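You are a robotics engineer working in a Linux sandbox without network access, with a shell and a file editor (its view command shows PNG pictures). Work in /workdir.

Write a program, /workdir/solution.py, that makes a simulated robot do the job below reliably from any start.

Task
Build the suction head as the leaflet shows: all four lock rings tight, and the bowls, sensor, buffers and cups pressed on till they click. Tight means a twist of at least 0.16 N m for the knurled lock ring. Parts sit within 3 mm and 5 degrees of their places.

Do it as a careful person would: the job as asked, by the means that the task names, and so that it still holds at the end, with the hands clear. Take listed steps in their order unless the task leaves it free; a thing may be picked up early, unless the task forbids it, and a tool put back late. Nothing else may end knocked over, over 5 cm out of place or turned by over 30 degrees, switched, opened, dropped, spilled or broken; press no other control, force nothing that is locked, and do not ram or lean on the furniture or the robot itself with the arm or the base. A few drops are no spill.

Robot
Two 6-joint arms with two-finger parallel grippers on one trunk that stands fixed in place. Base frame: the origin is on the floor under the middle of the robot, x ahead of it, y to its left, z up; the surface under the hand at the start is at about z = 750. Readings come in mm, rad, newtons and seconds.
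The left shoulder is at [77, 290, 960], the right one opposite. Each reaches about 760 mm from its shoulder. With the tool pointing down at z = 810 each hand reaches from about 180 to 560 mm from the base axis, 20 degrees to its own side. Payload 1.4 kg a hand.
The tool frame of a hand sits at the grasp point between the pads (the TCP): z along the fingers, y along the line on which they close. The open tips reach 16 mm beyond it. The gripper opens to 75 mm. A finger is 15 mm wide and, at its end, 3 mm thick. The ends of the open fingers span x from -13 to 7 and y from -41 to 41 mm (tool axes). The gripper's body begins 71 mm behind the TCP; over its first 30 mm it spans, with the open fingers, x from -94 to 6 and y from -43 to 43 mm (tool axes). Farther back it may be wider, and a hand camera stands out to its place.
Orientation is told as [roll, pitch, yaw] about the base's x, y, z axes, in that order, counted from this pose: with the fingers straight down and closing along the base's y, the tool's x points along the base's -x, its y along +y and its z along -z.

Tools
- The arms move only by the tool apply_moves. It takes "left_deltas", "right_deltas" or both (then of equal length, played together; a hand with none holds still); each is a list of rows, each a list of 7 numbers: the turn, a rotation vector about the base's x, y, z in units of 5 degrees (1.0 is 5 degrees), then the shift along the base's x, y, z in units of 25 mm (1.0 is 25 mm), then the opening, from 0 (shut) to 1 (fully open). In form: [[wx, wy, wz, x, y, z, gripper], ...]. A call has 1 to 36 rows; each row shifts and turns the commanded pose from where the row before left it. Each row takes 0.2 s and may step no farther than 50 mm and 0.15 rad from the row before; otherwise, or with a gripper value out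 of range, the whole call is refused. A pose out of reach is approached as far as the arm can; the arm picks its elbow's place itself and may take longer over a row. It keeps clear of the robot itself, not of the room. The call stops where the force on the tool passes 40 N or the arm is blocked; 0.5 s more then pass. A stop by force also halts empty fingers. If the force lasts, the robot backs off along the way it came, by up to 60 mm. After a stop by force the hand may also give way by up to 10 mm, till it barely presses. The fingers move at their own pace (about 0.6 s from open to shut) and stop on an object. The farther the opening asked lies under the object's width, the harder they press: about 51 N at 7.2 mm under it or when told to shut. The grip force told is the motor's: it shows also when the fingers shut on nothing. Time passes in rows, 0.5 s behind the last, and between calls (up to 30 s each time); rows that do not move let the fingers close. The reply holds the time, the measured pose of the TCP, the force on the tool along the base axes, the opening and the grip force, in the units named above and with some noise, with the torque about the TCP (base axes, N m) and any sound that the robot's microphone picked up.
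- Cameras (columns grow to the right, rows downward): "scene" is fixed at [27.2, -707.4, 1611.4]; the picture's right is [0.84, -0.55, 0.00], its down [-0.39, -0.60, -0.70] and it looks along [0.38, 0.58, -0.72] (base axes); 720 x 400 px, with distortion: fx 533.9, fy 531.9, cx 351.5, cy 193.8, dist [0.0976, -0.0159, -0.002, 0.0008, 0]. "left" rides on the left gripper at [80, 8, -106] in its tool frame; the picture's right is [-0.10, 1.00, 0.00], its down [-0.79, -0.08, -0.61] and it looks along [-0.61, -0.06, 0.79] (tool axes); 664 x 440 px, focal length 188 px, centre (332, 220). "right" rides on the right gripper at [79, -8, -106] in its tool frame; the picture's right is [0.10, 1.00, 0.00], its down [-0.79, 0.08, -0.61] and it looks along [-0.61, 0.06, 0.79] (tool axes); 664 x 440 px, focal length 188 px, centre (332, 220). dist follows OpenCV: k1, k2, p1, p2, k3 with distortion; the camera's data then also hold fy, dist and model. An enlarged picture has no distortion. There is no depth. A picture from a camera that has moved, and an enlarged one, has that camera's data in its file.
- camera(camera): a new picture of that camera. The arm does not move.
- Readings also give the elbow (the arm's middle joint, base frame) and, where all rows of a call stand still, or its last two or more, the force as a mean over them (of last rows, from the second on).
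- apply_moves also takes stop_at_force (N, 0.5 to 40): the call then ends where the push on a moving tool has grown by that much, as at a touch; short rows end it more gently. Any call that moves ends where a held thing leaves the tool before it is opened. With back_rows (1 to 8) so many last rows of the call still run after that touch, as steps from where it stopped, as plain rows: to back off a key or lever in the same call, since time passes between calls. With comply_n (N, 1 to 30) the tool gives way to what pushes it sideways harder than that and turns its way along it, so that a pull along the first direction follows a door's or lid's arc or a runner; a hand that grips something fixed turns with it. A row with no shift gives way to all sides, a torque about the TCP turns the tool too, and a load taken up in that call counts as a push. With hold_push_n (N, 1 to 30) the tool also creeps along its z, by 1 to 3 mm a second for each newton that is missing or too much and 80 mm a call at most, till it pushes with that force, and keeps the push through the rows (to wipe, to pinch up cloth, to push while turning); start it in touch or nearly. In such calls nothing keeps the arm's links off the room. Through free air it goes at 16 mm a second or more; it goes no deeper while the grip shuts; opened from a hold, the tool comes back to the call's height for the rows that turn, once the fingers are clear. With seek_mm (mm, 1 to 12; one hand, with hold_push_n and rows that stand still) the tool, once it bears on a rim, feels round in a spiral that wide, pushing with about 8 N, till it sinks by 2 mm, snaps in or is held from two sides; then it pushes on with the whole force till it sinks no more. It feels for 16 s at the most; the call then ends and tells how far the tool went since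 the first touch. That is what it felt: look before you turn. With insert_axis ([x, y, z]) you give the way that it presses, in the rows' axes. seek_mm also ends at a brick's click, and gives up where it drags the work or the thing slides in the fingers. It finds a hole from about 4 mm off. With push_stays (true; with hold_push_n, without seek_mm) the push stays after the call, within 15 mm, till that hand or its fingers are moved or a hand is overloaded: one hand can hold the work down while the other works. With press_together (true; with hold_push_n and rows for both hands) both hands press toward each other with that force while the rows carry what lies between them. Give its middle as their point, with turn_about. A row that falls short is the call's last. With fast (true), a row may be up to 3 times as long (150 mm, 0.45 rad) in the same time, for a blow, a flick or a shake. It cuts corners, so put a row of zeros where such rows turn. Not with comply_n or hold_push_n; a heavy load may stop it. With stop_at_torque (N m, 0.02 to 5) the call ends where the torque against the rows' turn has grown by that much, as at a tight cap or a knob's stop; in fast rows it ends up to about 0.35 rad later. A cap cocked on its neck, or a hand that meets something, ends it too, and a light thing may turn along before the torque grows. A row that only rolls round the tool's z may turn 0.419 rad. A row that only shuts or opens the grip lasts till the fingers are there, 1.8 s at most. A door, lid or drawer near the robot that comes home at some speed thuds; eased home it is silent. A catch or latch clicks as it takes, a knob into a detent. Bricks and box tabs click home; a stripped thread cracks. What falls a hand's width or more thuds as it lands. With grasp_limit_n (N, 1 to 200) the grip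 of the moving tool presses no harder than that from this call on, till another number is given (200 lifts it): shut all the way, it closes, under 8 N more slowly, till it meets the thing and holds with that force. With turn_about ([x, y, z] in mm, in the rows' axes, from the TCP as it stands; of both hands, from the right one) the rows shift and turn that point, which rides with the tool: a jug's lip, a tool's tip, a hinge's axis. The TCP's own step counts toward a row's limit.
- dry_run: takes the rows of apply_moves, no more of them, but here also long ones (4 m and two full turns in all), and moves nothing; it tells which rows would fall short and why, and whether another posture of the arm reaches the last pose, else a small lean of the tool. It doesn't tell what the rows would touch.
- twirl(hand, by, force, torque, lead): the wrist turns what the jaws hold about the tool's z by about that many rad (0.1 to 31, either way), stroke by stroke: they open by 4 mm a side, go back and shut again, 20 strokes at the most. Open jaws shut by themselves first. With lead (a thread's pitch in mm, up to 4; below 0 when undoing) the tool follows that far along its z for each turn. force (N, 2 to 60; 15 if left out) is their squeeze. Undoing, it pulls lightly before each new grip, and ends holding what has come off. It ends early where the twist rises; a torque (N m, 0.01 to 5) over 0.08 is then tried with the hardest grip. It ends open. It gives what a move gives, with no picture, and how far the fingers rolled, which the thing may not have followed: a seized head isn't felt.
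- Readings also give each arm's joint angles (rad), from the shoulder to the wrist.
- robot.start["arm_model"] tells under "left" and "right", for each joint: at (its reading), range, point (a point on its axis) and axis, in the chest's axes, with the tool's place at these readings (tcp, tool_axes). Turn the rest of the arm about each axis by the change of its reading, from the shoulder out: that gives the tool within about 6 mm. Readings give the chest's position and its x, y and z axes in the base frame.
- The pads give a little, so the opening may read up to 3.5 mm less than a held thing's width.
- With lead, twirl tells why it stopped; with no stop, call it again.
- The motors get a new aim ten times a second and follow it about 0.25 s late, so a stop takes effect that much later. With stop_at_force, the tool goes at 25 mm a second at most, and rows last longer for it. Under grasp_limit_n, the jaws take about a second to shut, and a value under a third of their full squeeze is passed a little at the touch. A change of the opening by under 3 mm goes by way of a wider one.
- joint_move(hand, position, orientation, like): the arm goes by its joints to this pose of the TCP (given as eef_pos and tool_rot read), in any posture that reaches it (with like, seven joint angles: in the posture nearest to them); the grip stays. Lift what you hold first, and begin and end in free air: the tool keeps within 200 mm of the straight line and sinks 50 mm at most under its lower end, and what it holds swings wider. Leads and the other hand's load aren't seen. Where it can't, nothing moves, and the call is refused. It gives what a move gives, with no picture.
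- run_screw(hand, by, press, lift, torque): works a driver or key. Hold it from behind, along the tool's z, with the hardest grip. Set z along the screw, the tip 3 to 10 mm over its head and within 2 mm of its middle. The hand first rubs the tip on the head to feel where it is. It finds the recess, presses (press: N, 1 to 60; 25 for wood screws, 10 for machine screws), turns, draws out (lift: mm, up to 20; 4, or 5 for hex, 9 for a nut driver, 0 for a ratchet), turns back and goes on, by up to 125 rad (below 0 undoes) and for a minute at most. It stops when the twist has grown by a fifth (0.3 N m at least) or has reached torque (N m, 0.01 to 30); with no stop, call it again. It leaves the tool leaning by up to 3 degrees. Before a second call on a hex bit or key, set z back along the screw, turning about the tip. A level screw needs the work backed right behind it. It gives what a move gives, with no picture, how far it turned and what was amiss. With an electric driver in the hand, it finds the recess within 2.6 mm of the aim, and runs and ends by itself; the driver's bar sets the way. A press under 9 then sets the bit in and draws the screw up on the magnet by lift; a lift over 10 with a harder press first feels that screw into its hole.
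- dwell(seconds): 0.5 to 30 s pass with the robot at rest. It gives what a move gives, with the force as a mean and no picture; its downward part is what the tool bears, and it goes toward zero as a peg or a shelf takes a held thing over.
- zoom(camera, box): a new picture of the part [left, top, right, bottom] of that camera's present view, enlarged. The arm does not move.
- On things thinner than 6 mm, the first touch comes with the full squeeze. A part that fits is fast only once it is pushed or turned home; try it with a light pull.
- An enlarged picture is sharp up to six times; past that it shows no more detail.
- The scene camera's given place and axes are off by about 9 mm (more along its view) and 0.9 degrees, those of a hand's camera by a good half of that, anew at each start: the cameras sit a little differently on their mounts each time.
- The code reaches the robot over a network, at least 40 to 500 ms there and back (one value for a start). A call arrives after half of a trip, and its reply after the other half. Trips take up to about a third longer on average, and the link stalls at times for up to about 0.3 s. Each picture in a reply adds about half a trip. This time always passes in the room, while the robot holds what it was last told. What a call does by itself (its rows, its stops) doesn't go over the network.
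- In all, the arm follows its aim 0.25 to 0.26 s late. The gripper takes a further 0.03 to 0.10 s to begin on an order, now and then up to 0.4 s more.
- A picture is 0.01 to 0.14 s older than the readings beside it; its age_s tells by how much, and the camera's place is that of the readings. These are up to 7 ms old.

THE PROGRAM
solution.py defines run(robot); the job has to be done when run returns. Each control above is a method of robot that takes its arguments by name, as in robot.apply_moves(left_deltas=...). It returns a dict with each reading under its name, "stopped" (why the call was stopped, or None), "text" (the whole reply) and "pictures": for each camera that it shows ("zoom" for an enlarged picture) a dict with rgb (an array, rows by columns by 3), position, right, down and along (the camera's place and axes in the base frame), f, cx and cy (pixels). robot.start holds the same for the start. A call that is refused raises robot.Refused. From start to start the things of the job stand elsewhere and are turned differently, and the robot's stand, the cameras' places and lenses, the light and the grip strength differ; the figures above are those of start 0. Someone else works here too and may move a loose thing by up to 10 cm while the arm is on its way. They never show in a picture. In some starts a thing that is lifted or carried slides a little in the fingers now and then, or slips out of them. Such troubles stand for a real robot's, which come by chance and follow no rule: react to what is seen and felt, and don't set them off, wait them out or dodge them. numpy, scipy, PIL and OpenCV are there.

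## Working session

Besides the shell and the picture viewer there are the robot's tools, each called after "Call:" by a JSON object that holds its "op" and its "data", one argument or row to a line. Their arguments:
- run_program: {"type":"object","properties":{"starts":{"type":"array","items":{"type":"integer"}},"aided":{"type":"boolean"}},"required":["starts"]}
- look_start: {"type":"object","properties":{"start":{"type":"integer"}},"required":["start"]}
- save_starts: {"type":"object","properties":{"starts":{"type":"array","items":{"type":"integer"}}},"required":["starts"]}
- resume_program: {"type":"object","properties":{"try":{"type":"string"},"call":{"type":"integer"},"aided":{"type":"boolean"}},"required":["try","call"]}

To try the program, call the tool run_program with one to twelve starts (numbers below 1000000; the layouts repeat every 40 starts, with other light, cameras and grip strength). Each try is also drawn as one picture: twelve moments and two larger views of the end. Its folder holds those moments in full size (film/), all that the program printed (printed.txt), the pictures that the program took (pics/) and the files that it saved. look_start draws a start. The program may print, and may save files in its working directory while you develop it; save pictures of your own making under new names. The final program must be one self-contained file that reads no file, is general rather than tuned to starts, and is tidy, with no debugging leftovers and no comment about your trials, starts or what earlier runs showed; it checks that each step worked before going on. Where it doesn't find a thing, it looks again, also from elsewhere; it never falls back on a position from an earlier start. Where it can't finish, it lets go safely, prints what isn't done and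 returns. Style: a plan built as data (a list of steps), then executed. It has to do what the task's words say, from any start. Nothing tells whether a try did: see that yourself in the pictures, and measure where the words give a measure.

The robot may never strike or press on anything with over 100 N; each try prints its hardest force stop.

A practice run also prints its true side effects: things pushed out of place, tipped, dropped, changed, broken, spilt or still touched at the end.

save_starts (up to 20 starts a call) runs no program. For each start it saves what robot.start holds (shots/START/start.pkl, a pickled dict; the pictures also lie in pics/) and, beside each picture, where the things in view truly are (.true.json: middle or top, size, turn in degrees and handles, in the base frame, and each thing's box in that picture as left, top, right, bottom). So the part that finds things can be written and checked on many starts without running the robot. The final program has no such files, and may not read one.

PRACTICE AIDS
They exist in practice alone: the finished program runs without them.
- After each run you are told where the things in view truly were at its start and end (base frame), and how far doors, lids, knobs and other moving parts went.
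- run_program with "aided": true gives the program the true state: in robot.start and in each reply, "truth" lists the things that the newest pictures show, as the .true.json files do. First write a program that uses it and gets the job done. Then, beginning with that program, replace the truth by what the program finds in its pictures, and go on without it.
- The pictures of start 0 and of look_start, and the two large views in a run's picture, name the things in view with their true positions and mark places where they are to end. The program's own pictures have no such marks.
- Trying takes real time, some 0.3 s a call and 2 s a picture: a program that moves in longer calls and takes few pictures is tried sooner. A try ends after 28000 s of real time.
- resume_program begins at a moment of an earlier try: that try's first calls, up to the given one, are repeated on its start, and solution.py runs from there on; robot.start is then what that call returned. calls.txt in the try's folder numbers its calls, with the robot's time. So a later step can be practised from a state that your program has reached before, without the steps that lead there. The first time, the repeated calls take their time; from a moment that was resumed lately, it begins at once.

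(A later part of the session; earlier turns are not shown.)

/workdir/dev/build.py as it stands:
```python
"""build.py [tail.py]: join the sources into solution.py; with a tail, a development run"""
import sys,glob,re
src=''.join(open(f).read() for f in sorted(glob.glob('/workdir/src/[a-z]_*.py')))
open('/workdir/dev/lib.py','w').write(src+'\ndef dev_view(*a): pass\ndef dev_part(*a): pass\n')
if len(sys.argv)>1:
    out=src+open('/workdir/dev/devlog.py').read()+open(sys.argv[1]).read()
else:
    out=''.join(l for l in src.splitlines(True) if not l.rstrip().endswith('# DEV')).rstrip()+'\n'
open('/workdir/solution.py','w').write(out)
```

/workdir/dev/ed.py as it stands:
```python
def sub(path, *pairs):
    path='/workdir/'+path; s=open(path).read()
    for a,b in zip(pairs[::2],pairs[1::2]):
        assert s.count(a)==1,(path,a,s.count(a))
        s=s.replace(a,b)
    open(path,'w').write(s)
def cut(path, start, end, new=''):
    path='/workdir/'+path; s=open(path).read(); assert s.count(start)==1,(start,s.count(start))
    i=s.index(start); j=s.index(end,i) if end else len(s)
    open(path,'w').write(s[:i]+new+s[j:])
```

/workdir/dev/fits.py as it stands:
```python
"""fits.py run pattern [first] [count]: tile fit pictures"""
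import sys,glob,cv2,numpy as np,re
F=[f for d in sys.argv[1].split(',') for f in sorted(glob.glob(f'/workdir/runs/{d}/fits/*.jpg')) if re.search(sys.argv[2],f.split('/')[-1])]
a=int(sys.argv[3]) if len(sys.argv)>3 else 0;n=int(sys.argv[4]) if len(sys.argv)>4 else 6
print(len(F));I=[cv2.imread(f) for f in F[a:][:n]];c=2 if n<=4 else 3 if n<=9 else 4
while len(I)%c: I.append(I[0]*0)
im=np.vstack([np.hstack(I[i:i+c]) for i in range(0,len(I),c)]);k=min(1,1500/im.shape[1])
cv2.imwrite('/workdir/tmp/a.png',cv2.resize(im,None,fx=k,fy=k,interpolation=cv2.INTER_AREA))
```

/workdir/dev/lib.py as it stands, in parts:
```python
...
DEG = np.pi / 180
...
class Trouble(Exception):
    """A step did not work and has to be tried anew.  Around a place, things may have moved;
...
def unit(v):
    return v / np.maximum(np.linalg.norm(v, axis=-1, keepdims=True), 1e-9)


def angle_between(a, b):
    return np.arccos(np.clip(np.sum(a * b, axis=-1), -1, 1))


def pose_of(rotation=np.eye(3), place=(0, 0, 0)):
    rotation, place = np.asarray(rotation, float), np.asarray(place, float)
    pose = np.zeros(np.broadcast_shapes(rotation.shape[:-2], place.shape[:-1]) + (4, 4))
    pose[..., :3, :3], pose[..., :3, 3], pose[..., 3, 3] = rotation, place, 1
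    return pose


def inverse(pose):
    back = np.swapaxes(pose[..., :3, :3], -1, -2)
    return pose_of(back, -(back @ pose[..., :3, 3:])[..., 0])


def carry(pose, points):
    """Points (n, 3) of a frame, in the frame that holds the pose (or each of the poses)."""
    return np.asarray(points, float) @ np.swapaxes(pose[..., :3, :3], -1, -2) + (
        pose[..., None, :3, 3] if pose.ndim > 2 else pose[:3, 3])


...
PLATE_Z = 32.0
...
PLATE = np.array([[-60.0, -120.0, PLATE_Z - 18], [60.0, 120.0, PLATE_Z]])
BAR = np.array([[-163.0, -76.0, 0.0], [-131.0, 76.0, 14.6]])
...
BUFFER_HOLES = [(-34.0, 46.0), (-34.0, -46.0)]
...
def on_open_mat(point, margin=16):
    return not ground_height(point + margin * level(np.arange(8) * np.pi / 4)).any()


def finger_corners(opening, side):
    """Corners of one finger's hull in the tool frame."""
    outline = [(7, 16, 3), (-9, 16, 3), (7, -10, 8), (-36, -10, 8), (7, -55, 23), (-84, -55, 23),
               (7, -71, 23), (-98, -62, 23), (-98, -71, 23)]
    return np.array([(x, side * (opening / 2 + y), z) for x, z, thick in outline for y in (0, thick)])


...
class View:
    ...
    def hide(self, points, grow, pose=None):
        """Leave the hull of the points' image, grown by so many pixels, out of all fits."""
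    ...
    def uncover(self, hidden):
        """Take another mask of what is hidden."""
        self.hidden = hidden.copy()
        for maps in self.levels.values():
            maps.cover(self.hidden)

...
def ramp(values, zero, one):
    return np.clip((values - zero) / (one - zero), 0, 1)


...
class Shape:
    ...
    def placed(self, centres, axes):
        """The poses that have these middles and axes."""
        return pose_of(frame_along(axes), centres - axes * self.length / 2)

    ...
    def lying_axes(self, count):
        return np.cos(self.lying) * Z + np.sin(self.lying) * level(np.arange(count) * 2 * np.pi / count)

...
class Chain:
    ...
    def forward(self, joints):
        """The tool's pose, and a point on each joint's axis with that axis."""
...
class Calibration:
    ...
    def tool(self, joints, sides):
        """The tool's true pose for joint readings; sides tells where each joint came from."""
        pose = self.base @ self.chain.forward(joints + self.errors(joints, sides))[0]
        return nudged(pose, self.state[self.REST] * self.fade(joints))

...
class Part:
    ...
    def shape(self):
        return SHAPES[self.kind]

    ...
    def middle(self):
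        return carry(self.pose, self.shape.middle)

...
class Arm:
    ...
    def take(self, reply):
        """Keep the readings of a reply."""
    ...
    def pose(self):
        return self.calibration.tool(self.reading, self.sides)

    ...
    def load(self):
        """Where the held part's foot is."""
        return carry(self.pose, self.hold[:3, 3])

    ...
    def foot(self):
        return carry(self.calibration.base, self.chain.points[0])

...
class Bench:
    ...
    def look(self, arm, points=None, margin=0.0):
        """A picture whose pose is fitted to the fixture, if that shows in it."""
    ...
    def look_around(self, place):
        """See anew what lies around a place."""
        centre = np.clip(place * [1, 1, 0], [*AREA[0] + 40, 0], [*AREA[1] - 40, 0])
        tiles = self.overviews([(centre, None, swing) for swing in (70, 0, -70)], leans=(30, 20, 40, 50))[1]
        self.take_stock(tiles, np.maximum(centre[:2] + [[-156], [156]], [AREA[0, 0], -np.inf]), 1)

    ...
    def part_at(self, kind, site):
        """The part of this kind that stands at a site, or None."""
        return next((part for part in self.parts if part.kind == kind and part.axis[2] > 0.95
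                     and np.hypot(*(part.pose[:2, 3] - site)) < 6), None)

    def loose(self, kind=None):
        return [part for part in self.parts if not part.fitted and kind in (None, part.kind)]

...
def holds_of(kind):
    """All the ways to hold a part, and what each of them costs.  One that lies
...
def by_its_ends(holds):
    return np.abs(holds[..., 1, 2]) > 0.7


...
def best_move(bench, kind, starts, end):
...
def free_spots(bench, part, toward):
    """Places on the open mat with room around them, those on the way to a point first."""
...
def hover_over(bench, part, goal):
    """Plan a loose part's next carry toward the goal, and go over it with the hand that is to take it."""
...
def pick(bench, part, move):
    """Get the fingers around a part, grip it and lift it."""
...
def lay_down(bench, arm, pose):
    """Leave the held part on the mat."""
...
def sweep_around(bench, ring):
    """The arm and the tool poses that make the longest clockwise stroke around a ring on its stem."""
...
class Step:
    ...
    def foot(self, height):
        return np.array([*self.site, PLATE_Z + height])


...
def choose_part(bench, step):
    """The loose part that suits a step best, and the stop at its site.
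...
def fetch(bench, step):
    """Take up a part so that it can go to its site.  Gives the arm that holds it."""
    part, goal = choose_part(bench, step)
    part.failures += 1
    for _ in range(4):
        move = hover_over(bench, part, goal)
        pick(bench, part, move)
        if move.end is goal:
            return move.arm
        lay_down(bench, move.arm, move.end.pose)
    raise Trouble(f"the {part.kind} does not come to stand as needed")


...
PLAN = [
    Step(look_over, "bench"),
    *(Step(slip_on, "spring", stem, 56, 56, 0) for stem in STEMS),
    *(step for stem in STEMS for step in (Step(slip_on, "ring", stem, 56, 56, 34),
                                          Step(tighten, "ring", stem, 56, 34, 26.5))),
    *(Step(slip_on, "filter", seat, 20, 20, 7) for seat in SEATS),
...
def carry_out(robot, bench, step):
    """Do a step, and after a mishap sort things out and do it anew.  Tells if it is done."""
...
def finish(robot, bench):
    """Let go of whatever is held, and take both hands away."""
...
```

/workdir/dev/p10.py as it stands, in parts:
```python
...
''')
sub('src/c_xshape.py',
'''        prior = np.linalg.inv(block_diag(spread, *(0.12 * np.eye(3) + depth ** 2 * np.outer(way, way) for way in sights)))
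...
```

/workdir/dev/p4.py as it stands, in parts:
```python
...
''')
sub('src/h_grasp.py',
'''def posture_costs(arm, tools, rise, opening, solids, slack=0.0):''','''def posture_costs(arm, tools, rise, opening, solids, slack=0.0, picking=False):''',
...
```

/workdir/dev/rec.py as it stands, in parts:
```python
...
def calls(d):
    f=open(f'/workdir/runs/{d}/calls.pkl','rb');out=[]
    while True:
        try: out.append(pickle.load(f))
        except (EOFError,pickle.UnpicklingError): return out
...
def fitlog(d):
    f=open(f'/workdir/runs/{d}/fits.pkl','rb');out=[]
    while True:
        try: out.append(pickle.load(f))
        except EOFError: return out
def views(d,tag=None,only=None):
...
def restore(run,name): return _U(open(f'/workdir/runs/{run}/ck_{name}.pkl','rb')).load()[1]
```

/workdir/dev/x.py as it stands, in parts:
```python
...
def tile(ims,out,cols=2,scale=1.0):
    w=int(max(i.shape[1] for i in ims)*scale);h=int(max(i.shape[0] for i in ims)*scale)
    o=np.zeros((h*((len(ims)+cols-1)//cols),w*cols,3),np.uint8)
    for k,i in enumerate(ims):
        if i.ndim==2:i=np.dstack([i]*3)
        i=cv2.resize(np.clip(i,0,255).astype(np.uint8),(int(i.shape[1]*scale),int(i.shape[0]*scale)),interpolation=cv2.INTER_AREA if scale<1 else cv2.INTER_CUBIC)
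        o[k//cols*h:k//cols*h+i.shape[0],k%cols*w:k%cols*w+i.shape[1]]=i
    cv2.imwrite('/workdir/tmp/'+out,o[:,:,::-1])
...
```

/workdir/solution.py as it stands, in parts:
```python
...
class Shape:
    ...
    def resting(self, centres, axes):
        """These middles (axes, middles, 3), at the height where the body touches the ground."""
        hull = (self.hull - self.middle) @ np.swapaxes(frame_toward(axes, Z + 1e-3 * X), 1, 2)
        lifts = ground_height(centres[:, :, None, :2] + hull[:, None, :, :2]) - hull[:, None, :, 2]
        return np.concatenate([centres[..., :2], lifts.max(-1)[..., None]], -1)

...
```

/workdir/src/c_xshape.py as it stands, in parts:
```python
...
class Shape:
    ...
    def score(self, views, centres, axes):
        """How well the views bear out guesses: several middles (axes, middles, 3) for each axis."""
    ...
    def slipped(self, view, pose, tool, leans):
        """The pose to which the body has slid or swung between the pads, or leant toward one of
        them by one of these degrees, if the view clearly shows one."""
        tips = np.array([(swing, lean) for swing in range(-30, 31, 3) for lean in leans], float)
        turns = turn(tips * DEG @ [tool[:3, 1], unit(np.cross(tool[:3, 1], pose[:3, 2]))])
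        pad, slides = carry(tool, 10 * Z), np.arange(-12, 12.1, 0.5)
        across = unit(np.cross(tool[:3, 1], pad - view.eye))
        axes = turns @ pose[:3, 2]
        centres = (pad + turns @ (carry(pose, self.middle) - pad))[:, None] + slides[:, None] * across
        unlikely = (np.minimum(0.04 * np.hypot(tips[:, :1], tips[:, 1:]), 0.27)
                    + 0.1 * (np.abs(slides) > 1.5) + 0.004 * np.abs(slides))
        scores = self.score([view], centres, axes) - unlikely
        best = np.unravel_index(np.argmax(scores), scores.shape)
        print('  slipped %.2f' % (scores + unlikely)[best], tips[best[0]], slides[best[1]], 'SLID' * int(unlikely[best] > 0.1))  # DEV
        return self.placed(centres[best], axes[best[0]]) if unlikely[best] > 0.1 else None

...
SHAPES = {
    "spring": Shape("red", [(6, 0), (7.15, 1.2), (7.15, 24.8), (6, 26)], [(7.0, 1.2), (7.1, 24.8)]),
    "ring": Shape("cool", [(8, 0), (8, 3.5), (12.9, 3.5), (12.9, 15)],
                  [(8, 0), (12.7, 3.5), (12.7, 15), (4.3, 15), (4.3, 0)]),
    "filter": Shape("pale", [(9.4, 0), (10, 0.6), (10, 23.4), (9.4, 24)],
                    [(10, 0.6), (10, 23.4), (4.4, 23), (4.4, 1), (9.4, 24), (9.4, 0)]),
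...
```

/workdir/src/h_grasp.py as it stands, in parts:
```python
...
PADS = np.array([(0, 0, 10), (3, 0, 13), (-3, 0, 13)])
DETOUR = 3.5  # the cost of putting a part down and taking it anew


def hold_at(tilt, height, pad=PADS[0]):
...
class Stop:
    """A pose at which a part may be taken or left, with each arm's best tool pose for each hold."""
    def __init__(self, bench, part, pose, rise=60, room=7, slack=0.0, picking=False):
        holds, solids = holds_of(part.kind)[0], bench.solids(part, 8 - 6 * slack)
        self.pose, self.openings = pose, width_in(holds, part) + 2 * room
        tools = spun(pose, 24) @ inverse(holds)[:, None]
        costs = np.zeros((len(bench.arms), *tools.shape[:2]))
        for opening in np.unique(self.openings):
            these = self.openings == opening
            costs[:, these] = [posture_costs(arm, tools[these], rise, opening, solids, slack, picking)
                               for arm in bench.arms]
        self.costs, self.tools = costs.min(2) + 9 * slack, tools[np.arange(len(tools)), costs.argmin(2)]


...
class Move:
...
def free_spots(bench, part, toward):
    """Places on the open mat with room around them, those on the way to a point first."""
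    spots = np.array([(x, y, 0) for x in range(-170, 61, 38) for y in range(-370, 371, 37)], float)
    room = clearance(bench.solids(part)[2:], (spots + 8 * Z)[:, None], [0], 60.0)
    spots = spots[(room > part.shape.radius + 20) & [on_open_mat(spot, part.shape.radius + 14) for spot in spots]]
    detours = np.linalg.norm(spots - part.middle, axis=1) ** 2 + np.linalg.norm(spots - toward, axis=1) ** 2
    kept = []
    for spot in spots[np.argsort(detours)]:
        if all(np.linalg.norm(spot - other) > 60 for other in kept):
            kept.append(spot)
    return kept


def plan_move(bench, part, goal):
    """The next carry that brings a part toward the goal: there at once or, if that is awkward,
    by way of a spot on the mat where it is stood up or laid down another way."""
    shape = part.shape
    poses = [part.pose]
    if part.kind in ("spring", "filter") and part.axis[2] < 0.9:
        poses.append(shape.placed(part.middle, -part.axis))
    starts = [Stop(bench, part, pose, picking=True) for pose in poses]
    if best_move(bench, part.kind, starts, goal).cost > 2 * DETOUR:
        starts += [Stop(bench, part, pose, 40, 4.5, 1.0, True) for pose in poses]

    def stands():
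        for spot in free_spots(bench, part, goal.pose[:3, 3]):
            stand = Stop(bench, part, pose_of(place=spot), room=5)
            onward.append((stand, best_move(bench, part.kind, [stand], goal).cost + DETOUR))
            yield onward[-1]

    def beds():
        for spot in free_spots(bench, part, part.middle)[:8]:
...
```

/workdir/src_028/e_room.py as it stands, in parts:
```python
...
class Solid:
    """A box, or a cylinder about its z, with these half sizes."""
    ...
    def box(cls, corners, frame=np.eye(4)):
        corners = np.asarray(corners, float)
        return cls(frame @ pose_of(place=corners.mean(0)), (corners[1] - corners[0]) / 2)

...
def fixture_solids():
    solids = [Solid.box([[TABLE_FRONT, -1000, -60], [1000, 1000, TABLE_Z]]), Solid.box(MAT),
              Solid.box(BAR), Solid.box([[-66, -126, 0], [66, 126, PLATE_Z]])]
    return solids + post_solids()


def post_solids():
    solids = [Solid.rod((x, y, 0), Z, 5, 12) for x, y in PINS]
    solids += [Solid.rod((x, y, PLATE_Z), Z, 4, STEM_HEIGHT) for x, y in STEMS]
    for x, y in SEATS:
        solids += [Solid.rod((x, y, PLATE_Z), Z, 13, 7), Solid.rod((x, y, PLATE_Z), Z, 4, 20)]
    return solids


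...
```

```bash
cd /workdir/dev; cat > e.py <<'E'
from ed import *
sub('src/c_xshape.py','''        them by one of these degrees, if the view clearly shows one."""''','''        them by one of these degrees, if the view clearly shows one.  Seen end on, it would fit too easily."""''',
'''        scores = self.score([view], centres, axes) - unlikely
''','''        end_on = ramp(np.abs(axes @ unit(pad - view.eye)), np.cos(16 * DEG), np.cos(8 * DEG)) * tips.any(1)
        scores = self.score([view], centres, axes) - unlikely - 0.25 * end_on[:, None]
''')
E
python e.py; python build.py; cat > t1.py <<'E'
from rec import *
d='032_start35';F=fitlog(d);V={v.n:v for v in views(d,only={126,129,132})}
P={ns[0]:P for tag,kind,ns,P in F}
v0=V[126];g=inverse(v0.pose@inverse(v0.mount))@P[126]
for n in (129,132):
    v=V[n];tool=v.pose@inverse(v.mount);v.uncover(0*v.hidden)
    for side in (-1,1): v.hide(np.maximum(finger_corners(v.width,side),[0,-100,-100]),3,v.mount)
    print(Part('spring',tool@g).score([v]),np.degrees(angle_between((tool@g)[:3,2],unit(v.eye-carry(tool,10*Z)))));SHAPES['spring'].slipped(v,tool@g,tool,(0,))
E
python t1.py; sed -n '735,770p' ../runs/030_start37/calls.txt | tr '\n' ';'; wc -l ../runs/030_start37/calls.txt
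```

```text
0.35937058823529405 17.248362474057416
  slipped 0.38 [0. 0.] 0.5 
0.5991556743909685 17.25915851337901
  slipped 0.64 [0. 0.] -1.0 
735 1154.7 s apply_moves;736 1155.7 s apply_moves;737 1156.7 s apply_moves;738 1158.4 s apply_moves;739 1159.4 s apply_moves;740 1159.5 s zoom;741 1165.9 s apply_moves;742 1166.7 s joint_move;743 1172.0 s apply_moves;744 1172.1 s camera;745 1172.3 s zoom;746 1175.5 s apply_moves;747 1175.6 s camera;748 1175.8 s zoom;749 1193.3 s apply_moves;750 1194.3 s apply_moves;751 1196.1 s apply_moves;752 1196.9 s apply_moves;753 1199.7 s apply_moves;754 1199.8 s camera;755 1200.1 s zoom;756 1203.0 s apply_moves;757 1203.1 s camera;758 1203.3 s zoom;759 1205.8 s apply_moves;760 1205.9 s camera;761 1206.1 s zoom;762 1237.1 s apply_moves;763 1238.1 s apply_moves;764 1239.9 s apply_moves;765 1243.3 s apply_moves;766 1243.4 s camera;767 1243.6 s zoom;768 1246.5 s apply_moves;769 1246.6 s camera;770 1246.8 s zoom;1219 ../runs/030_start37/calls.txt
```

```bash
cd /workdir/dev; cat > res37.py <<'E'

LIMIT = 8
def main(robot):
    now = robot.start
    first = pickle.load(open('/workdir/runs/032_start37/calls.pkl', 'rb'))[2]
    first['pictures'] = {c: dict(p, rgb=cv2.imdecode(p['rgb'], cv2.IMREAD_UNCHANGED)) for c, p in first['pictures'].items()}
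    robot.start = first
    now = robot.dwell(seconds=0.5)
    old = restore('032_start37', '19')[0]
    REC.n = 1
    bench = old
    print([str(s) for s in PLAN[18:21]])
    for arm in bench.arms:
        arm.take(now); arm.command, arm.adrift, arm.opening = arm.chain.forward(arm.reading)[0], True, arm.width
        print(arm.hand, arm.pose[:3, 3], arm.width)
    bench.working = min(bench.arms, key=lambda a: abs(a.pose[1, 3]))
    bench.parts = [p for p in bench.parts if p.fitted or p.kind == 'cup'] + [Part('buffer', pose_of(place=[*BUFFER_HOLES[0], PLATE_Z - 14]), True, True)] * (not any(p.kind == 'buffer' and p.fitted for p in bench.parts))
    print([(p.kind, p.middle.round(0).tolist(), p.fitted) for p in bench.parts])
    bench.look(bench.working)
    bench.look_around(np.array([-76., 85, 0]))
    k = [i for i, s in enumerate(PLAN) if s.kind == 'buffer'][1]
    ok = carry_out(robot, bench, PLAN[k])
    finish(robot, bench)
    return str(ok)
E
python build.py res37.py; grep -n "^STEP" ../runs/032_start37/dev.txt | sed -n 17,22p
```

```text
405:STEP 16 press on the bowl at (30.0, -31.0) t 1029.7
431:STEP 17 press on the sensor at (-34.0, 0.0) t 1064.5
456:STEP 18 press on the buffer at (-34.0, 46.0) t 1101.9
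481:STEP 19 press on the buffer at (-34.0, -46.0) t 1144.9
510:STEP 20 press on the cup at (38.0, 95.0) t 1188.5
536:STEP 21 press on the cup at (38.0, -95.0) t 1234.4
```

Call:
{"op": "resume_program", "data": {
  "try": "030_start37",
  "call": 761
}}

```text
start 37: the program ran to its end; ended at 1916 s after 393 calls; force stops 0; side effects: none; picture: runs/033_start37/film.png
truly, at the start (base frame, mm): coil spring middle [435.0, 253.0, 775.0], turned 85.0 degrees; coil spring middle [444.0, 155.0, 775.0], turned -9.0 degrees; coil spring middle [382.0, 216.0, 775.0], turned 65.0 degrees; coil spring middle [290.0, 428.0, 763.0], turned -130.0 degrees; air filter middle [229.0, 137.0, 762.0], turned -109.0 degrees; air filter middle [288.0, 149.0, 774.0], turned -103.0 degrees; knurled lock ring middle [305.0, 314.0, 769.0], turned -86.0 degrees; suction cup middle [250.0, -160.0, 780.0], turned -150.0 degrees; knurled lock ring middle [232.0, -30.0, 760.0], turned -82.0 degrees; suction cup middle [328.0, -81.0, 780.0], turned -106.0 degrees; knurled lock ring middle [343.0, 212.0, 769.0], turned -68.0 degrees; suction cup middle [439.0, -392.0, 780.0], turned 17.0 degrees; knurled lock ring middle [232.0, 260.0, 757.0], turned -55.0 degrees; suction cup middle [485.0, -280.0, 780.0], turned 0.0 degrees; filter bowl middle [500.0, -212.0, 780.0], turned -16.0 degrees; buffer peg middle [328.0, 28.0, 790.0], turned -117.0 degrees
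truly, at the end (base frame, mm): coil spring middle [407.0, 100.0, 807.0], turned 32.0 degrees; coil spring middle [482.0, -90.0, 807.0], turned 35.0 degrees; coil spring middle [484.0, 100.0, 807.0], turned 49.0 degrees; coil spring middle [407.0, -90.0, 807.0], turned 103.0 degrees; air filter middle [475.0, 35.0, 813.0], turned 109.0 degrees; air filter middle [474.0, -26.0, 813.0], turned -74.0 degrees; knurled lock ring middle [483.0, -90.0, 828.0], turned 169.0 degrees; suction cup middle [250.0, -160.0, 780.0], turned -150.0 degrees; knurled lock ring middle [407.0, 100.0, 828.0], turned 127.0 degrees; suction cup middle [328.0, -81.0, 780.0], turned -106.0 degrees; knurled lock ring middle [483.0, 100.0, 828.0], turned -83.0 degrees; suction cup middle [439.0, -392.0, 780.0], turned 17.0 degrees; knurled lock ring middle [407.0, -90.0, 828.0], turned 141.0 degrees; suction cup middle [485.0, -280.0, 780.0], turned 0.0 degrees; filter bowl middle [475.0, 36.0, 813.0], turned 7.0 degrees; buffer peg middle [369.0, 90.0, 771.0], turned -165.0 degrees
wall 902 cpu 221 False
```

```bash
cd /workdir; grep -v "guess\|patches" runs/033_start37/dev.txt | cut -c1-260 | head -70; cd dev; python fits.py 033_start37 'inspect' 0 2
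```

```text
['press on the buffer at (-34.0, 46.0)', 'press on the buffer at (-34.0, -46.0)', 'press on the cup at (38.0, 95.0)']
left [-16.95 106.94 138.32] 28.3
right [-307.03 -538.38  237.92] 26.6
[('spring', [38.0, 95.0, 45.0], True), ('spring', [-38.0, 95.0, 45.0], True), ('spring', [38.0, -95.0, 45.0], True), ('cup', [-6.0, -397.0, 18.0], False), ('spring', [-38.0, -95.0, 45.0], True), ('buffer', [-34.0, 46.0, 46.0], True), ('cup', [-195.0, -165.0, 1
    LOOSE 1.0 1.0 [ 0.52 -2.32 -0.17 -0.07 -0.01 -0.27]
  found buffer [-76.09  85.09   9.01] [-0.25  0.97 -0.  ] False
  inspect buffer 0.27 0.88 [-0.28  0.96  0.03]
press on the buffer at (-34.0, -46.0): no way to grip the buffer
TROUBLE 18
press on the buffer at (-34.0, -46.0): no way to grip the buffer
TROUBLE 30
press on the buffer at (-34.0, -46.0): no way to grip the buffer
TROUBLE 42
  found buffer [-76.3   85.11   9.37] [-0.25  0.97  0.03] False
  inspect buffer 0.26 0.89 [-0.27  0.96  0.03]
press on the buffer at (-34.0, -46.0): no way to grip the buffer
TROUBLE 112
press on the buffer at (-34.0, -46.0): no way to grip the buffer
TROUBLE 125
press on the buffer at (-34.0, -46.0): no way to grip the buffer
TROUBLE 137
    LOOSE 0.97 0.97 [ 0.02 -2.44  0.12  0.11  0.02  0.07]
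press on the buffer at (-34.0, -46.0): no loose buffer is to be seen
TROUBLE 313
  found buffer [-76.3   84.79   9.01] [-0.25  0.97 -0.  ] False
  inspect buffer 0.26 0.88 [-0.28  0.96  0.03]
press on the buffer at (-34.0, -46.0): no way to grip the buffer
TROUBLE 376
press on the buffer at (-34.0, -46.0): no way to grip the buffer
TROUBLE 389
6
```

View /workdir/tmp/a.png

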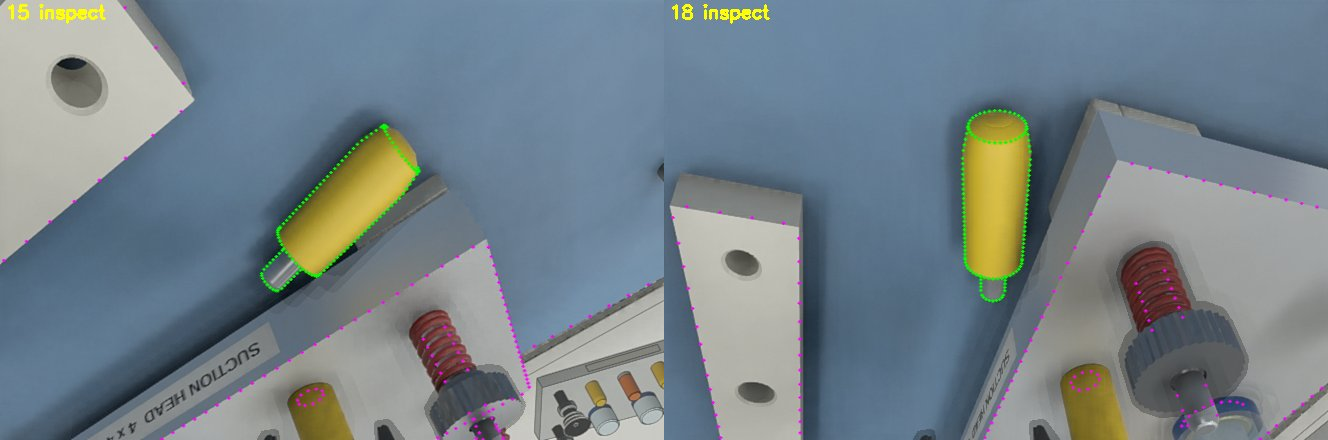

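```bash
cd /workdir/dev; cat > e.py <<'E'
from ed import *
sub('src/e_room.py','''              Solid.box(BAR), Solid.box([[-66, -126, 0], [66, 126, PLATE_Z]])]
    return solids + post_solids()
''','''              Solid.box(BAR), Solid.box([[-62, -122, 0], [62, 122, PLATE_Z]])]
    feet = [Solid.box([[-64, y - 18, 0], [64, y + 18, PLATE[0, 2]]]) for y in (-106, 106)]
    return solids + feet + post_solids()
''')
sub('src/h_grasp.py','costs.min(2) + 9 * slack','costs.min(2) + 9 * slack ** 2',
'''        starts += [Stop(bench, part, pose, 40, 4.5, 1.0, True) for pose in poses]
''','''        starts += [Stop(bench, part, pose, 40, room, slack, True)
                   for pose in poses for room, slack in ((4.5, 1.0), (3.0, 1.4))]
''')
E
python e.py; python build.py res37.py; cat > t1.py <<'E'
from rec import *
import time
b=restore('032_start37','19')[0];step=PLAN[19]
b.parts=[p for p in b.parts if p.fitted or p.kind=='cup']
F=fitlog('033_start37');part=Part('buffer',F[0][3],True);b.parts.append(part);print(part.middle,part.axis)
goal=Stop(b,part,pose_of(place=step.foot(step.seat)),step.clear-step.seat+16,4)
for room,slack in ((7,0),(4.5,1),(3,1),(3,1.4)):
    s=Stop(b,part,part.pose,40,room,slack,True);print(room,slack,s.costs.min(1),np.isfinite(s.costs).sum(1))
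t=time.time();m=plan_move(b,part,goal);print(m.cost,m.arm.hand,m.opening,m.hold,m.tool,m.end.pose,time.time()-t)
E
python t1.py
```

```text
[-76.37  85.07   8.95] [-0.26  0.97  0.01]
7 0 [inf inf] [0 0]
4.5 1 [  inf 13.07] [0 1]
3 1 [12.7  12.77] [3 3]
3 1.4 [21.34 21.41] [20 15]
25.530370741459237 left 24.0 [[ -0.77   0.     0.64 -25.28]
 [  0.     1.     0.    -0.  ]
 [ -0.64   0.    -0.77  46.71]
 [  0.     0.     0.     1.  ]] [[ -0.17   0.97   0.2  -82.6 ]
 [  0.63   0.26  -0.73 108.16]
 [ -0.76  -0.    -0.65  19.85]
 [  0.     0.     0.     1.  ]] [[  1.   0.   0. -34.]
 [  0.   1.   0. -46.]
 [  0.   0.   1.  18.]
 [  0.   0.   0.   1.]] 8.994456052780151
```

```bash
cd /workdir/dev; python - <<'E'
s=open('res37.py').read()
s=s.replace('LIMIT = 8','LIMIT = 2')
s=s.replace('''    ok = carry_out''','''    global plan_move
    normal = plan_move
    def to_bed(ends):
        def plan(bench, part, goal):
            first = normal(bench, part, goal) if not ends else None
            start = Stop(bench, part, part.pose, picking=True) if ends else first.start
            keep = by_its_ends(holds_of(part.kind)[0]) if ends else np.abs(holds_of(part.kind)[0] - first.hold).sum((1, 2)) < 1e-6
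            start.costs[:, ~keep] = np.inf
            for spot in free_spots(bench, part, part.middle)[int(ends):6]:
                for axis in part.shape.lying_axes(8):
                    bed = Stop(bench, part, part.shape.placed(spot + 9 * Z, axis), room=5)
                    m = best_move(bench, part.kind, [start], bed)
                    if m.cost < np.inf and m.cost - start.costs.min() < 7: return m
            raise Trouble('no test bed')
        return plan
    part, goal = choose_part(bench, PLAN[k])
    for ends in (False, True):
        plan_move = to_bed(ends)
        move = hover_over(bench, part, goal); pick(bench, part, move); print('WIDTH', move.arm.width); lay_down(bench, move.arm, move.end.pose)
    plan_move = normal
    ok = carry_out''')
open('res37.py','w').write(s)
E
python build.py res37.py; cat > t1.py <<'E'
from rec import *
b=restore('032_start37','19')[0];step=PLAN[19]
b.parts=[p for p in b.parts if p.fitted or p.kind=='cup']
F=fitlog('033_start37');part=Part('buffer',F[0][3],True);b.parts.append(part)
goal=Stop(b,part,pose_of(place=step.foot(step.seat)),step.clear-step.seat+16,4)
src=open('res37.py').read();import textwrap
exec(textwrap.dedent(src[src.index('    def to_bed'):src.index('    part, goal = choose')]));normal=plan_move
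for ends in (False,True):
    m=to_bed(ends)(b,part,goal);print(m.cost,m.arm.hand,m.opening,m.end.pose[:3,2:].T);part.pose=m.end.pose
m=plan_move(b,part,goal);print(m.cost,m.end is goal)
E
python t1.py
```

```text
27.666782469393887 left 24.0 [[ -0.71   0.71   0.  ]
 [-74.2   54.2    9.  ]]
Traceback (most recent call last):
  File "/workdir/dev/t1.py", line 9, in <module>
    m=to_bed(ends)(b,part,goal);print(m.cost,m.arm.hand,m.opening,m.end.pose[:3,2:].T);part.pose=m.end.pose
  File "<string>", line 12, in plan
lib.Trouble: no test bed
```

```bash
cd /workdir/dev; cat > e.py <<'E'
from ed import *
sub('src/h_grasp.py','''    spots = spots[(room > part.shape.radius + 20) & [on_open_mat(spot, part.shape.radius + 14) for spot in spots]]
''','''    size = max(part.shape.radius, part.shape.length / 2 - 6)
    spots = spots[(room > size + 20) & [on_open_mat(spot, size + 14) for spot in spots]]
''')
E
python e.py; python build.py res37.py; python t1.py
```

```text
27.09831605052249 left 24.0 [[   0.    1.    0.]
 [-132.  120.    9.]]
5.011817887298389 left 70.0 [[   1.    0.    0.]
 [-122.  222.    9.]]
6.012736026280216 True
```

Call:
{"op": "resume_program", "data": {
  "try": "030_start37",
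  "call": 761
}}

```text
start 37: the program ran to its end; ended at 1379 s after 109 calls; force stops 0; side effects: none; picture: runs/034_start37/film.png
truly, at the start (base frame, mm): coil spring middle [435.0, 253.0, 775.0], turned 85.0 degrees; coil spring middle [444.0, 155.0, 775.0], turned -9.0 degrees; coil spring middle [382.0, 216.0, 775.0], turned 65.0 degrees; coil spring middle [290.0, 428.0, 763.0], turned -130.0 degrees; air filter middle [229.0, 137.0, 762.0], turned -109.0 degrees; air filter middle [288.0, 149.0, 774.0], turned -103.0 degrees; knurled lock ring middle [305.0, 314.0, 769.0], turned -86.0 degrees; suction cup middle [250.0, -160.0, 780.0], turned -150.0 degrees; knurled lock ring middle [232.0, -30.0, 760.0], turned -82.0 degrees; suction cup middle [328.0, -81.0, 780.0], turned -106.0 degrees; knurled lock ring middle [343.0, 212.0, 769.0], turned -68.0 degrees; suction cup middle [439.0, -392.0, 780.0], turned 17.0 degrees; knurled lock ring middle [232.0, 260.0, 757.0], turned -55.0 degrees; suction cup middle [485.0, -280.0, 780.0], turned 0.0 degrees; filter bowl middle [500.0, -212.0, 780.0], turned -16.0 degrees; buffer peg middle [328.0, 28.0, 790.0], turned -117.0 degrees
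truly, at the end (base frame, mm): coil spring middle [407.0, 100.0, 807.0], turned 32.0 degrees; coil spring middle [482.0, -90.0, 807.0], turned 35.0 degrees; coil spring middle [484.0, 100.0, 807.0], turned 49.0 degrees; coil spring middle [407.0, -90.0, 807.0], turned 103.0 degrees; air filter middle [475.0, 35.0, 813.0], turned 109.0 degrees; air filter middle [474.0, -26.0, 813.0], turned -74.0 degrees; knurled lock ring middle [483.0, -90.0, 828.0], turned 169.0 degrees; suction cup middle [250.0, -160.0, 780.0], turned -150.0 degrees; knurled lock ring middle [407.0, 100.0, 828.0], turned 127.0 degrees; suction cup middle [328.0, -81.0, 780.0], turned -106.0 degrees; knurled lock ring middle [483.0, 100.0, 828.0], turned -83.0 degrees; suction cup middle [439.0, -392.0, 780.0], turned 17.0 degrees; knurled lock ring middle [407.0, -90.0, 828.0], turned 141.0 degrees; suction cup middle [485.0, -280.0, 780.0], turned 0.0 degrees; filter bowl middle [475.0, 36.0, 813.0], turned 7.0 degrees; buffer peg middle [410.0, -41.0, 808.0], turned -110.0 degrees
wall 271 cpu 40 True
```

```bash
cd /workdir; grep -v "guess\|patches" runs/034_start37/dev.txt | cut -c1-200 | tail -n +5 | head -90; cd dev; python fits.py 034_start37 'confirm|hold' 0 12
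```

```text
    LOOSE 1.0 1.0 [ 0.78 -2.28 -0.11 -0.03 -0.04 -0.26]
  found buffer [-76.28  85.12   9.01] [-0.25  0.97 -0.  ] False
  inspect buffer 0.27 0.89 [-0.27  0.96  0.03]
pick buffer [-76.34  85.02   8.88] [-0.26  0.97  0.01] left tilt -40 cost 26.7 [   0.    1.    0. -132.  120.    9.]
  confirm buffer 0.85 [-69.13  57.77   8.69] moved [-0.12 -0.22  0.1 ]
  land [0.25 1.45 0.13]
  land [ 0.66 -0.17  0.95]
  confirm buffer 0.87 [-68.73  57.86   8.77] moved [0.4  0.08 0.08]
  at part [-1.26 -0.05 -0.73]
  slipped 0.83 [0. 0.] 0.5 
  hold 0.79 w 16.5 [ 0.06  0.17  0.44  0.43 -0.29  0.  ]
WIDTH 16.5
  slipped 0.85 [0. 0.] 0.5 
  hold 0.84 w 16.5 [ 0.04  0.16  0.4   0.    0.04 -0.  ]
  over [-2.45  0.22 20.3 ] [ 0.45 57.  ]
  land [-0.8  -0.36 -0.52]
  slipped 0.82 [0. 0.] 0.5 
  hold 0.82 w 16.5 [ 0.05  0.16  0.39  0.01 -0.11  0.  ]
  over [-0.5  -0.34 -0.67] [-0.15 57.  ]
  lower [-132.42  119.63  -23.56] [-0.5, 1.6, 4.7] False
  inspect buffer 0.28 0.87 [0.   1.   0.01]
pick buffer [-133.34  147.42    8.97] [-0.    1.    0.01] left tilt -180 cost 4.8 [   1.    0.    0. -122.  222.    9.]
  confirm buffer 0.81 [-133.61  119.48    8.66] moved [-0.27  0.05 -0.04]
  land [-0.25  0.57 -0.18]
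  confirm buffer 0.81 [-133.46  119.1     8.71] moved [ 0.15 -0.37  0.05]
  at part [-0.41 -0.81 -0.09]
WIDTH 54.5
  over [-1.08 -0.07 22.85] [57.    0.01]
  land [-0.26  0.41 -0.3 ]
  over [-0.26  0.41 -0.3 ] [57.  -0.2]
  lower [-122.75  222.05  -23.3 ] [0.5, -0.2, 3.7] False
  lower [-122.78  222.08  -23.31] [-0.3, 0.7, 3.5] False
  inspect buffer 0.2 0.85 [ 1. -0. -0.]
pick buffer [-94.92 210.63   9.41] [ 1.   -0.01  0.01] left tilt 60 cost 5.4 direct
  confirm buffer 0.81 [-123.16  210.64    9.23] moved [-0.24 -0.19  0.  ]
  land [-1.2  0.5  0.6]
  land [-0.3  -0.09  1.35]
  confirm buffer 0.8 [-123.33  210.84    9.23] moved [-0.17  0.21 -0.  ]
  at part [-1.34 -0.16 -0.51]
  slipped 0.81 [0. 0.] -0.5 
  hold 0.81 w 16.6 [ 0.   -0.    0.24  0.19 -0.08  0.  ]
  slipped 0.76 [0. 0.] 0.0 
  hold 0.74 w 16.6 [-0.   -0.01  0.35  0.25  0.15 -0.  ]
  over [-0.43 -0.06 12.45] [0.36 0.04]
  land [-1.29  1.47 -2.02]
  land [ 0.81 -2.67  2.16]
  land [-0.51  0.15  0.92]
  slipped 0.68 [0. 0.] 0.0 
  hold 0.7 w 16.6 [-0.   -0.01  0.33  0.23  0.1   0.  ]
  over [-0.45  0.2   1.01] [-0.2   0.19]
  lower [-33.8  -44.85  -5.6 ] [-3.2, 2.1, 5.9] False
  lower [-33.03 -44.22  -8.77] [-3.3, 2.7, 6.9] False
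  pushed 10 [-36.89 -44.52 -13.91] [ 0.55  1.53 -0.41] False [-0.2, 0.0, 10.4] [-0.01, -0.17, -0.01] 
  eased [-34.49 -45.23 -10.21] [-0.1, 2.2, 0.4]
  pushed 17 [-35.54 -46.38 -14.14] [-0.31  0.17 -0.51] True [-0.6, 0.5, 2.1] [-0.06, 0.0, -0.04] stopped in row 12 (left hand): the arm was blocked; the commanded pose is now the measured one
  eased [-35.44 -46.52 -14.03] [-0.5, 1.5, 1.0]
  height buffer 0.82 [-33.98 -45.93 -13.96]
done: press on the buffer at (-34.0, -46.0): clicked, seen 0.0 mm from its seat
12
```

View /workdir/tmp/a.png

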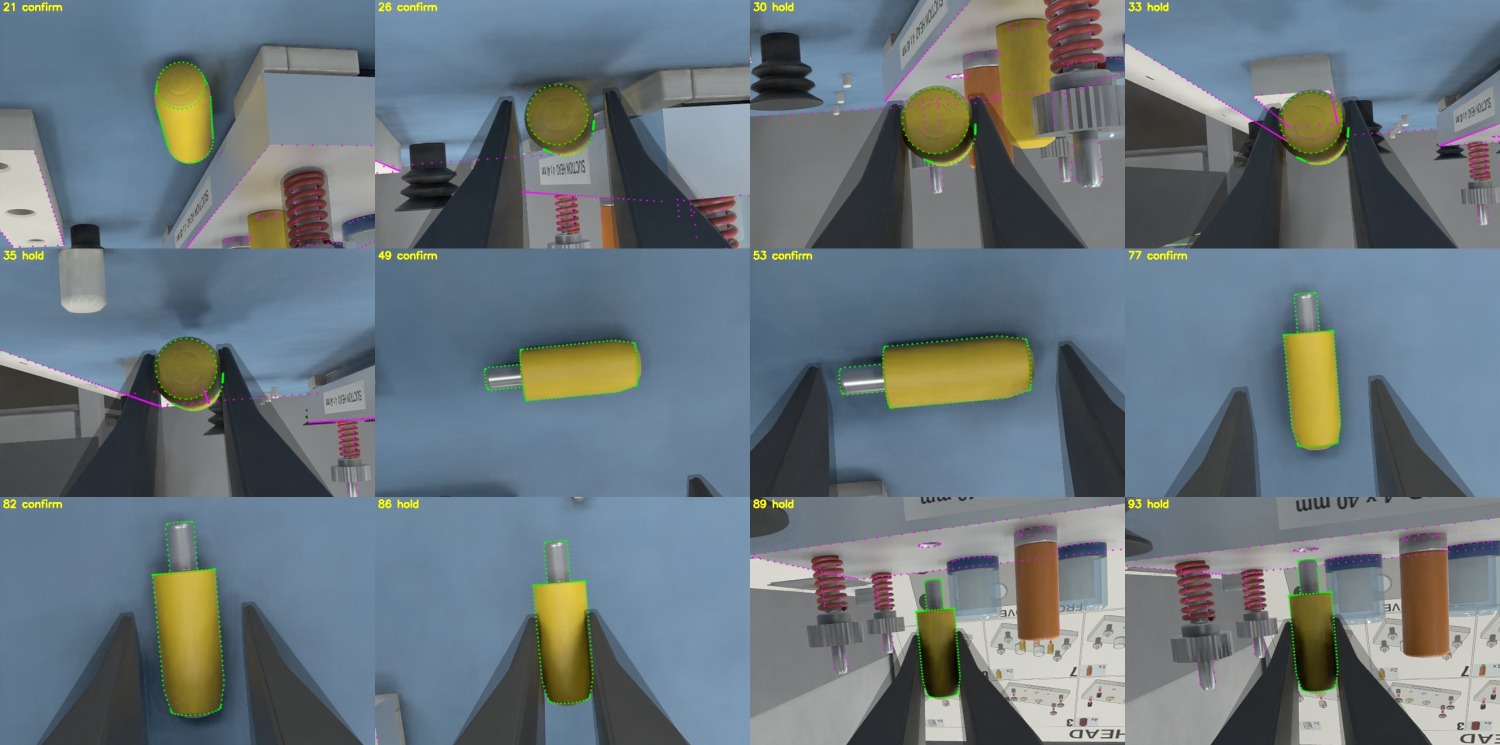

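```bash
cd /workdir/dev; cat > e.py <<'E'
from ed import *
cut('src/h_grasp.py','def plan_move(',None,'''def stands(bench, part, toward):
    """Stops at which a part may be stood on the mat."""
    for spot in free_spots(bench, part, toward):
        yield Stop(bench, part, pose_of(place=spot), room=5)


def beds(bench, part):
    """Stops at which a part may be laid on the mat."""
    axes = part.shape.lying_axes(8)
    for spot in free_spots(bench, part, part.middle)[:8]:
        for centre, axis in zip(part.shape.resting(np.tile(spot, (8, 1, 1)), axes)[:, 0], axes):
            yield Stop(bench, part, part.shape.placed(centre, axis), room=5)


def grips_on(bench, part, goal):
    """The stops at which a part may be taken where it is; tight ones only if the roomy ones are awkward."""
    poses = [part.pose]
    if part.kind in ("spring", "filter") and part.axis[2] < 0.9:
        poses.append(part.shape.placed(part.middle, -part.axis))
    starts = [Stop(bench, part, pose, picking=True) for pose in poses]
    if best_move(bench, part.kind, starts, goal).cost > AWKWARD:
        starts += [Stop(bench, part, pose, 40, room, slack, True)
                   for pose in poses for room, slack in ((4.5, 1.0), (3.0, 1.4))]
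    return [start for start in starts if start.costs.min() < np.inf]


def plan_move(bench, part, goal):
    """The next carry that brings a part toward the goal: there at once or, if that is awkward,
    by way of a spot on the mat where it is stood up or laid down another way."""
    starts = grips_on(bench, part, goal)
    if not starts:
        raise Trouble(f"no way to grip the {part.kind}", part.middle)
    best = best_move(bench, part.kind, starts, goal)
    total, onward = best.cost, [(goal, 0)]
    for stops, enough in ((stands(bench, part, goal.pose[:3, 3]), 4), (beds(bench, part), 12)):
        ends = list(onward)
        for stop in stops if total > AWKWARD else ():
            move = best_move(bench, part.kind, starts, stop)
            rest = DETOUR + min(best_move(bench, part.kind, [stop], end).cost + further for end, further in ends)
            onward.append((stop, rest))
            if move.cost + rest < total:
                total, best = move.cost + rest, move
            enough -= move.cost + rest < np.inf
            if not enough:
                break
    if total == np.inf:
        raise Trouble(f"no way to bring the {part.kind} to its place", part.middle)
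    return best


''')
sub('src/h_grasp.py','''DETOUR = 3.5  # the cost of putting a part down and taking it anew
''','''DETOUR = 3.5  # the cost of putting a part down and taking it anew
AWKWARD = 7.0  # the cost from which other ways are sought
''')
E
python e.py; python build.py; cd ..; python -m pyflakes solution.py 2>&1 | head; awk 'length>120{print FILENAME": "FNR": "length}' solution.py; grep -n "DEV\|REC\|pickle\|open(" solution.py; grep -n -B3 -A1 '^# -----' solution.py | grep -v '^--' | awk -F'[-:]' '{print}' | cut -c1-90 | head -70; wc -l solution.py; md5sum solution.py
```

```text
python3.13: No module named pyflakes
28-        self.place, self.weight = place, weight
29-
30-
31:# ---------------------------------------------------------------- geometry
32-
98-    return pose_of(Rotation.from_matrix(axes).as_matrix(), shot["position"])
99-
100-
101:# ---------------------------------------------------------------- the kit
102-
147-    return np.array([(x, side * (opening / 2 + y), z) for x, z, thick in outline for y
148-
149-
150:# ---------------------------------------------------------------- pictures
151-
545-    return information, found.sum() / max(view.shows(view.project(points)).sum(), 25)
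546-
547-
548:# ---------------------------------------------------------------- the parts' shapes
549-
750-    "cup": Shape("dark", [(10, 0), (10, 14.5), (15.5, 18.5), (11, 22), (16.5, 26), (11
751-                 [(10, 0), (15.5, 18.5), (16.5, 26), (20, 35.6)], 75),
752-}
753:# ---------------------------------------------------------------- where an arm is
754-
961-        return True
962-
963-
964:# ---------------------------------------------------------------- keeping clear
965-
1040-    return np.array(balls, float)
1041-
1042-
1043:# ---------------------------------------------------------------- finding things
1044-
1190-    return Solid.box([[-8, -half - 12, 0], [150, half + 12, height + 10]], pose @ pos
1191-
1192-
1193:# ---------------------------------------------------------------- moving an arm
1194-
1506-                break
1507-
1508-
1509:# ---------------------------------------------------------------- the bench
1510-
1705-        pose = shape.fit([view], shifted(part.pose, shifts[best]),
1706-                         np.diag([0.3, 0.3, 5, 0.002, 0.002, 0.002]) ** 2, part.pose)
1707-        return pose[2, 3] - PLATE_Z if scores[best] > SURE else None
1708:# ---------------------------------------------------------------- planning grips
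1709-
1876-    return best
1877-
1878-
1879:# ---------------------------------------------------------------- handling
1880-
2083-    arm.reset_command()
2084-    arm.follow([arm.calibration.joints(tools[0])])
2085-    return twist
2086:# ---------------------------------------------------------------- the job
2087-
2331 solution.py
c7749ab747ddf27cdad183ff85256729  solution.py
```

```bash
cd /workdir/dev; cat > goals.py <<'E'
from rec import *
import glob,time
for d in sorted(glob.glob('/workdir/runs/027_*')+glob.glob('/workdir/runs/032_*')):
    d=d.split('/')[-1];o=[];sw=[]
    for k in range(1,24):
        b,_=restore(d,str(k));step=PLAN[k]
        if step.action is tighten:
            a,t=sweep_around(b,b.part_at('ring',step.site));sw.append('%s%d'%(a.hand[0],len(t)*7.5))
        elif k in (1,2,11,14,15,16,17,19,20,21):
            p=b.loose(step.kind)[0];o.append('%.1f'%Stop(b,p,pose_of(place=step.foot(step.seat)),step.clear-step.seat+16,4).costs.min())
    print(d,'foot x %.0f'%b.arms[0].foot[0],*o,*sw,flush=True)
E
(timeout 280 python cover.py new 60 > ../tmp/c_new3.txt 2>&1 &); timeout 280 python goals.py; sleep 20; cat ../tmp/c_new3.txt | grep -v "direct [0-3]\."
```

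```text
027_start0 foot x -471 2.0 2.0 0.0 0.3 0.6 0.6 0.0 0.0 0.0 0.0 r105 r150 r157 r232
027_start2 foot x -383 2.0 2.0 0.0 0.1 0.6 0.6 0.0 0.0 0.0 0.0 r157 r232 r240 r240
027_start41 foot x -385 2.0 2.0 0.0 0.1 0.6 0.6 0.0 0.0 0.0 0.0 l135 r232 l240 r240
027_start43 foot x -365 2.0 2.0 0.0 0.1 0.6 0.6 0.0 0.0 0.0 0.0 r232 r240 r240 r240
027_start44 foot x -433 2.0 2.0 0.0 0.3 0.6 0.6 0.0 0.0 0.0 0.0 l120 r180 l187 r232
027_start45 foot x -320 2.0 2.0 0.0 0.1 0.6 0.6 0.0 0.0 0.0 0.0 l240 r232 l240 l232
027_start48 foot x -370 2.0 2.0 0.0 0.1 0.6 0.6 0.0 0.0 0.0 0.0 l157 r240 l240 r240
027_start52 foot x -389 2.0 2.0 0.0 0.1 0.6 0.6 0.0 0.0 0.0 0.0 l202 r240 l240 r240
027_start54 foot x -488 2.0 2.0 0.0 0.4 0.6 0.6 0.0 0.0 0.0 0.0 l105 r127 l157 r232
027_start56 foot x -385 2.0 2.0 0.0 0.1 0.6 0.6 0.0 0.0 0.0 0.0 l225 r232 l240 r240
027_start57 foot x -432 2.0 2.0 0.0 0.4 0.6 0.6 0.0 0.0 0.0 0.0 l142 r150 l240 r240
027_start59 foot x -342 2.0 2.0 0.0 0.1 0.6 0.6 0.0 0.0 0.0 0.0 l232 r240 l240 r247
032_start33 foot x -504 2.0 2.0 0.0 0.3 0.6 0.6 0.0 0.0 0.0 0.0 r97 r150 r142 r232
032_start34 foot x -460 2.0 2.0 0.0 0.4 0.6 0.6 0.0 0.0 0.0 0.0 l127 r120 l135 r232
032_start35 foot x -436 2.0 2.1 0.0 0.1 0.6 0.6 0.0 0.0 0.0 0.0 r142 r225 r232 r240
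032_start37 foot x -374 2.0 2.0 0.0 0.3 0.6 0.6 0.0 0.0 0.0 0.0 l232 r232 l240 r240
1 45 filter lying [-43. 162.  10.] gap 22 goal 0.1 stand 5.2 lean 40 14s
6 57 sensor lying [-145.  300.    9.] gap 9 goal 0.0 bed ENDS 4.4 lean 0 4s
9 41 buffer lying [-150. -160.    9.] gap 25 goal 0.0 direct 7.8 lean 30 6s
20 59 spring lying [-39. 351.   7.] gap 6 goal 2.0 bed ENDS 6.1 lean 0 12s
23 45 bowl lying [  -1. -321.   16.] gap 18 goal 0.6 bed ENDS 2.1 lean 15 5s
```

```bash
cd /workdir; python - <<'E'
import glob
fs=sorted(glob.glob('src/[a-z]_*.py'))
for f in fs:
    s=open(f).read().rstrip('\n')+'\n\n\n'
    open(f,'w').write(s)
E
cd dev; python build.py; cd ..; python - <<'E'
import ast,re,builtins
s=open('solution.py').read();t=ast.parse(s)
print('triple blanks',len(re.findall(r'\n\n\n\n',s)),'sections',[ (s[:m.start()].endswith('\n\n\n')) for m in re.finditer(r'^# -----',s,re.M)])
names=[n.name for n in ast.walk(t) if isinstance(n,(ast.FunctionDef,ast.ClassDef))]+[x.id for n in t.body if isinstance(n,ast.Assign) for y in n.targets for x in ast.walk(y) if isinstance(x,ast.Name)]
print('unused',[n for n in set(names) if len(re.findall(r'\b'+n+r'\b',s))<2])
stored={n.id for n in ast.walk(t) if isinstance(n,ast.Name) and isinstance(n.ctx,ast.Store)}|set(names)|{a.arg for a in ast.walk(t) if isinstance(a,ast.arg)}|{(a.asname or a.name) for n in ast.walk(t) if isinstance(n,(ast.Import,ast.ImportFrom)) for a in n.names}|{n.name for n in ast.walk(t) if isinstance(n,ast.ExceptHandler)}
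print('undefined',{n.id for n in ast.walk(t) if isinstance(n,ast.Name)}-stored-set(dir(builtins)))
for f in ast.walk(t):
    if isinstance(f,ast.FunctionDef):
        st={n.id for n in ast.walk(f) if isinstance(n,ast.Name) and isinstance(n.ctx,ast.Store)}|{a.arg for a in f.args.args};ld={n.id for n in ast.walk(f) if isinstance(n,ast.Name) and isinstance(n.ctx,ast.Load)}
        if st-ld-{'_','self'}: print(f.name,st-ld-{'_','self'})
E
sleep 170; grep -c . tmp/c_new3.txt; grep -A1 "NONE\|Error\|Trace" tmp/c_new3.txt; pkill -f cover.py; cp solution.py final_035.py; md5sum solution.py
```

```text
triple blanks 0 sections [True, True, True, True, True, True, True, True, True, True, True, True]
unused ['__str__']
undefined set()
60
3a3804c3eebcb5a3ccfff02354bc57db  solution.py
```

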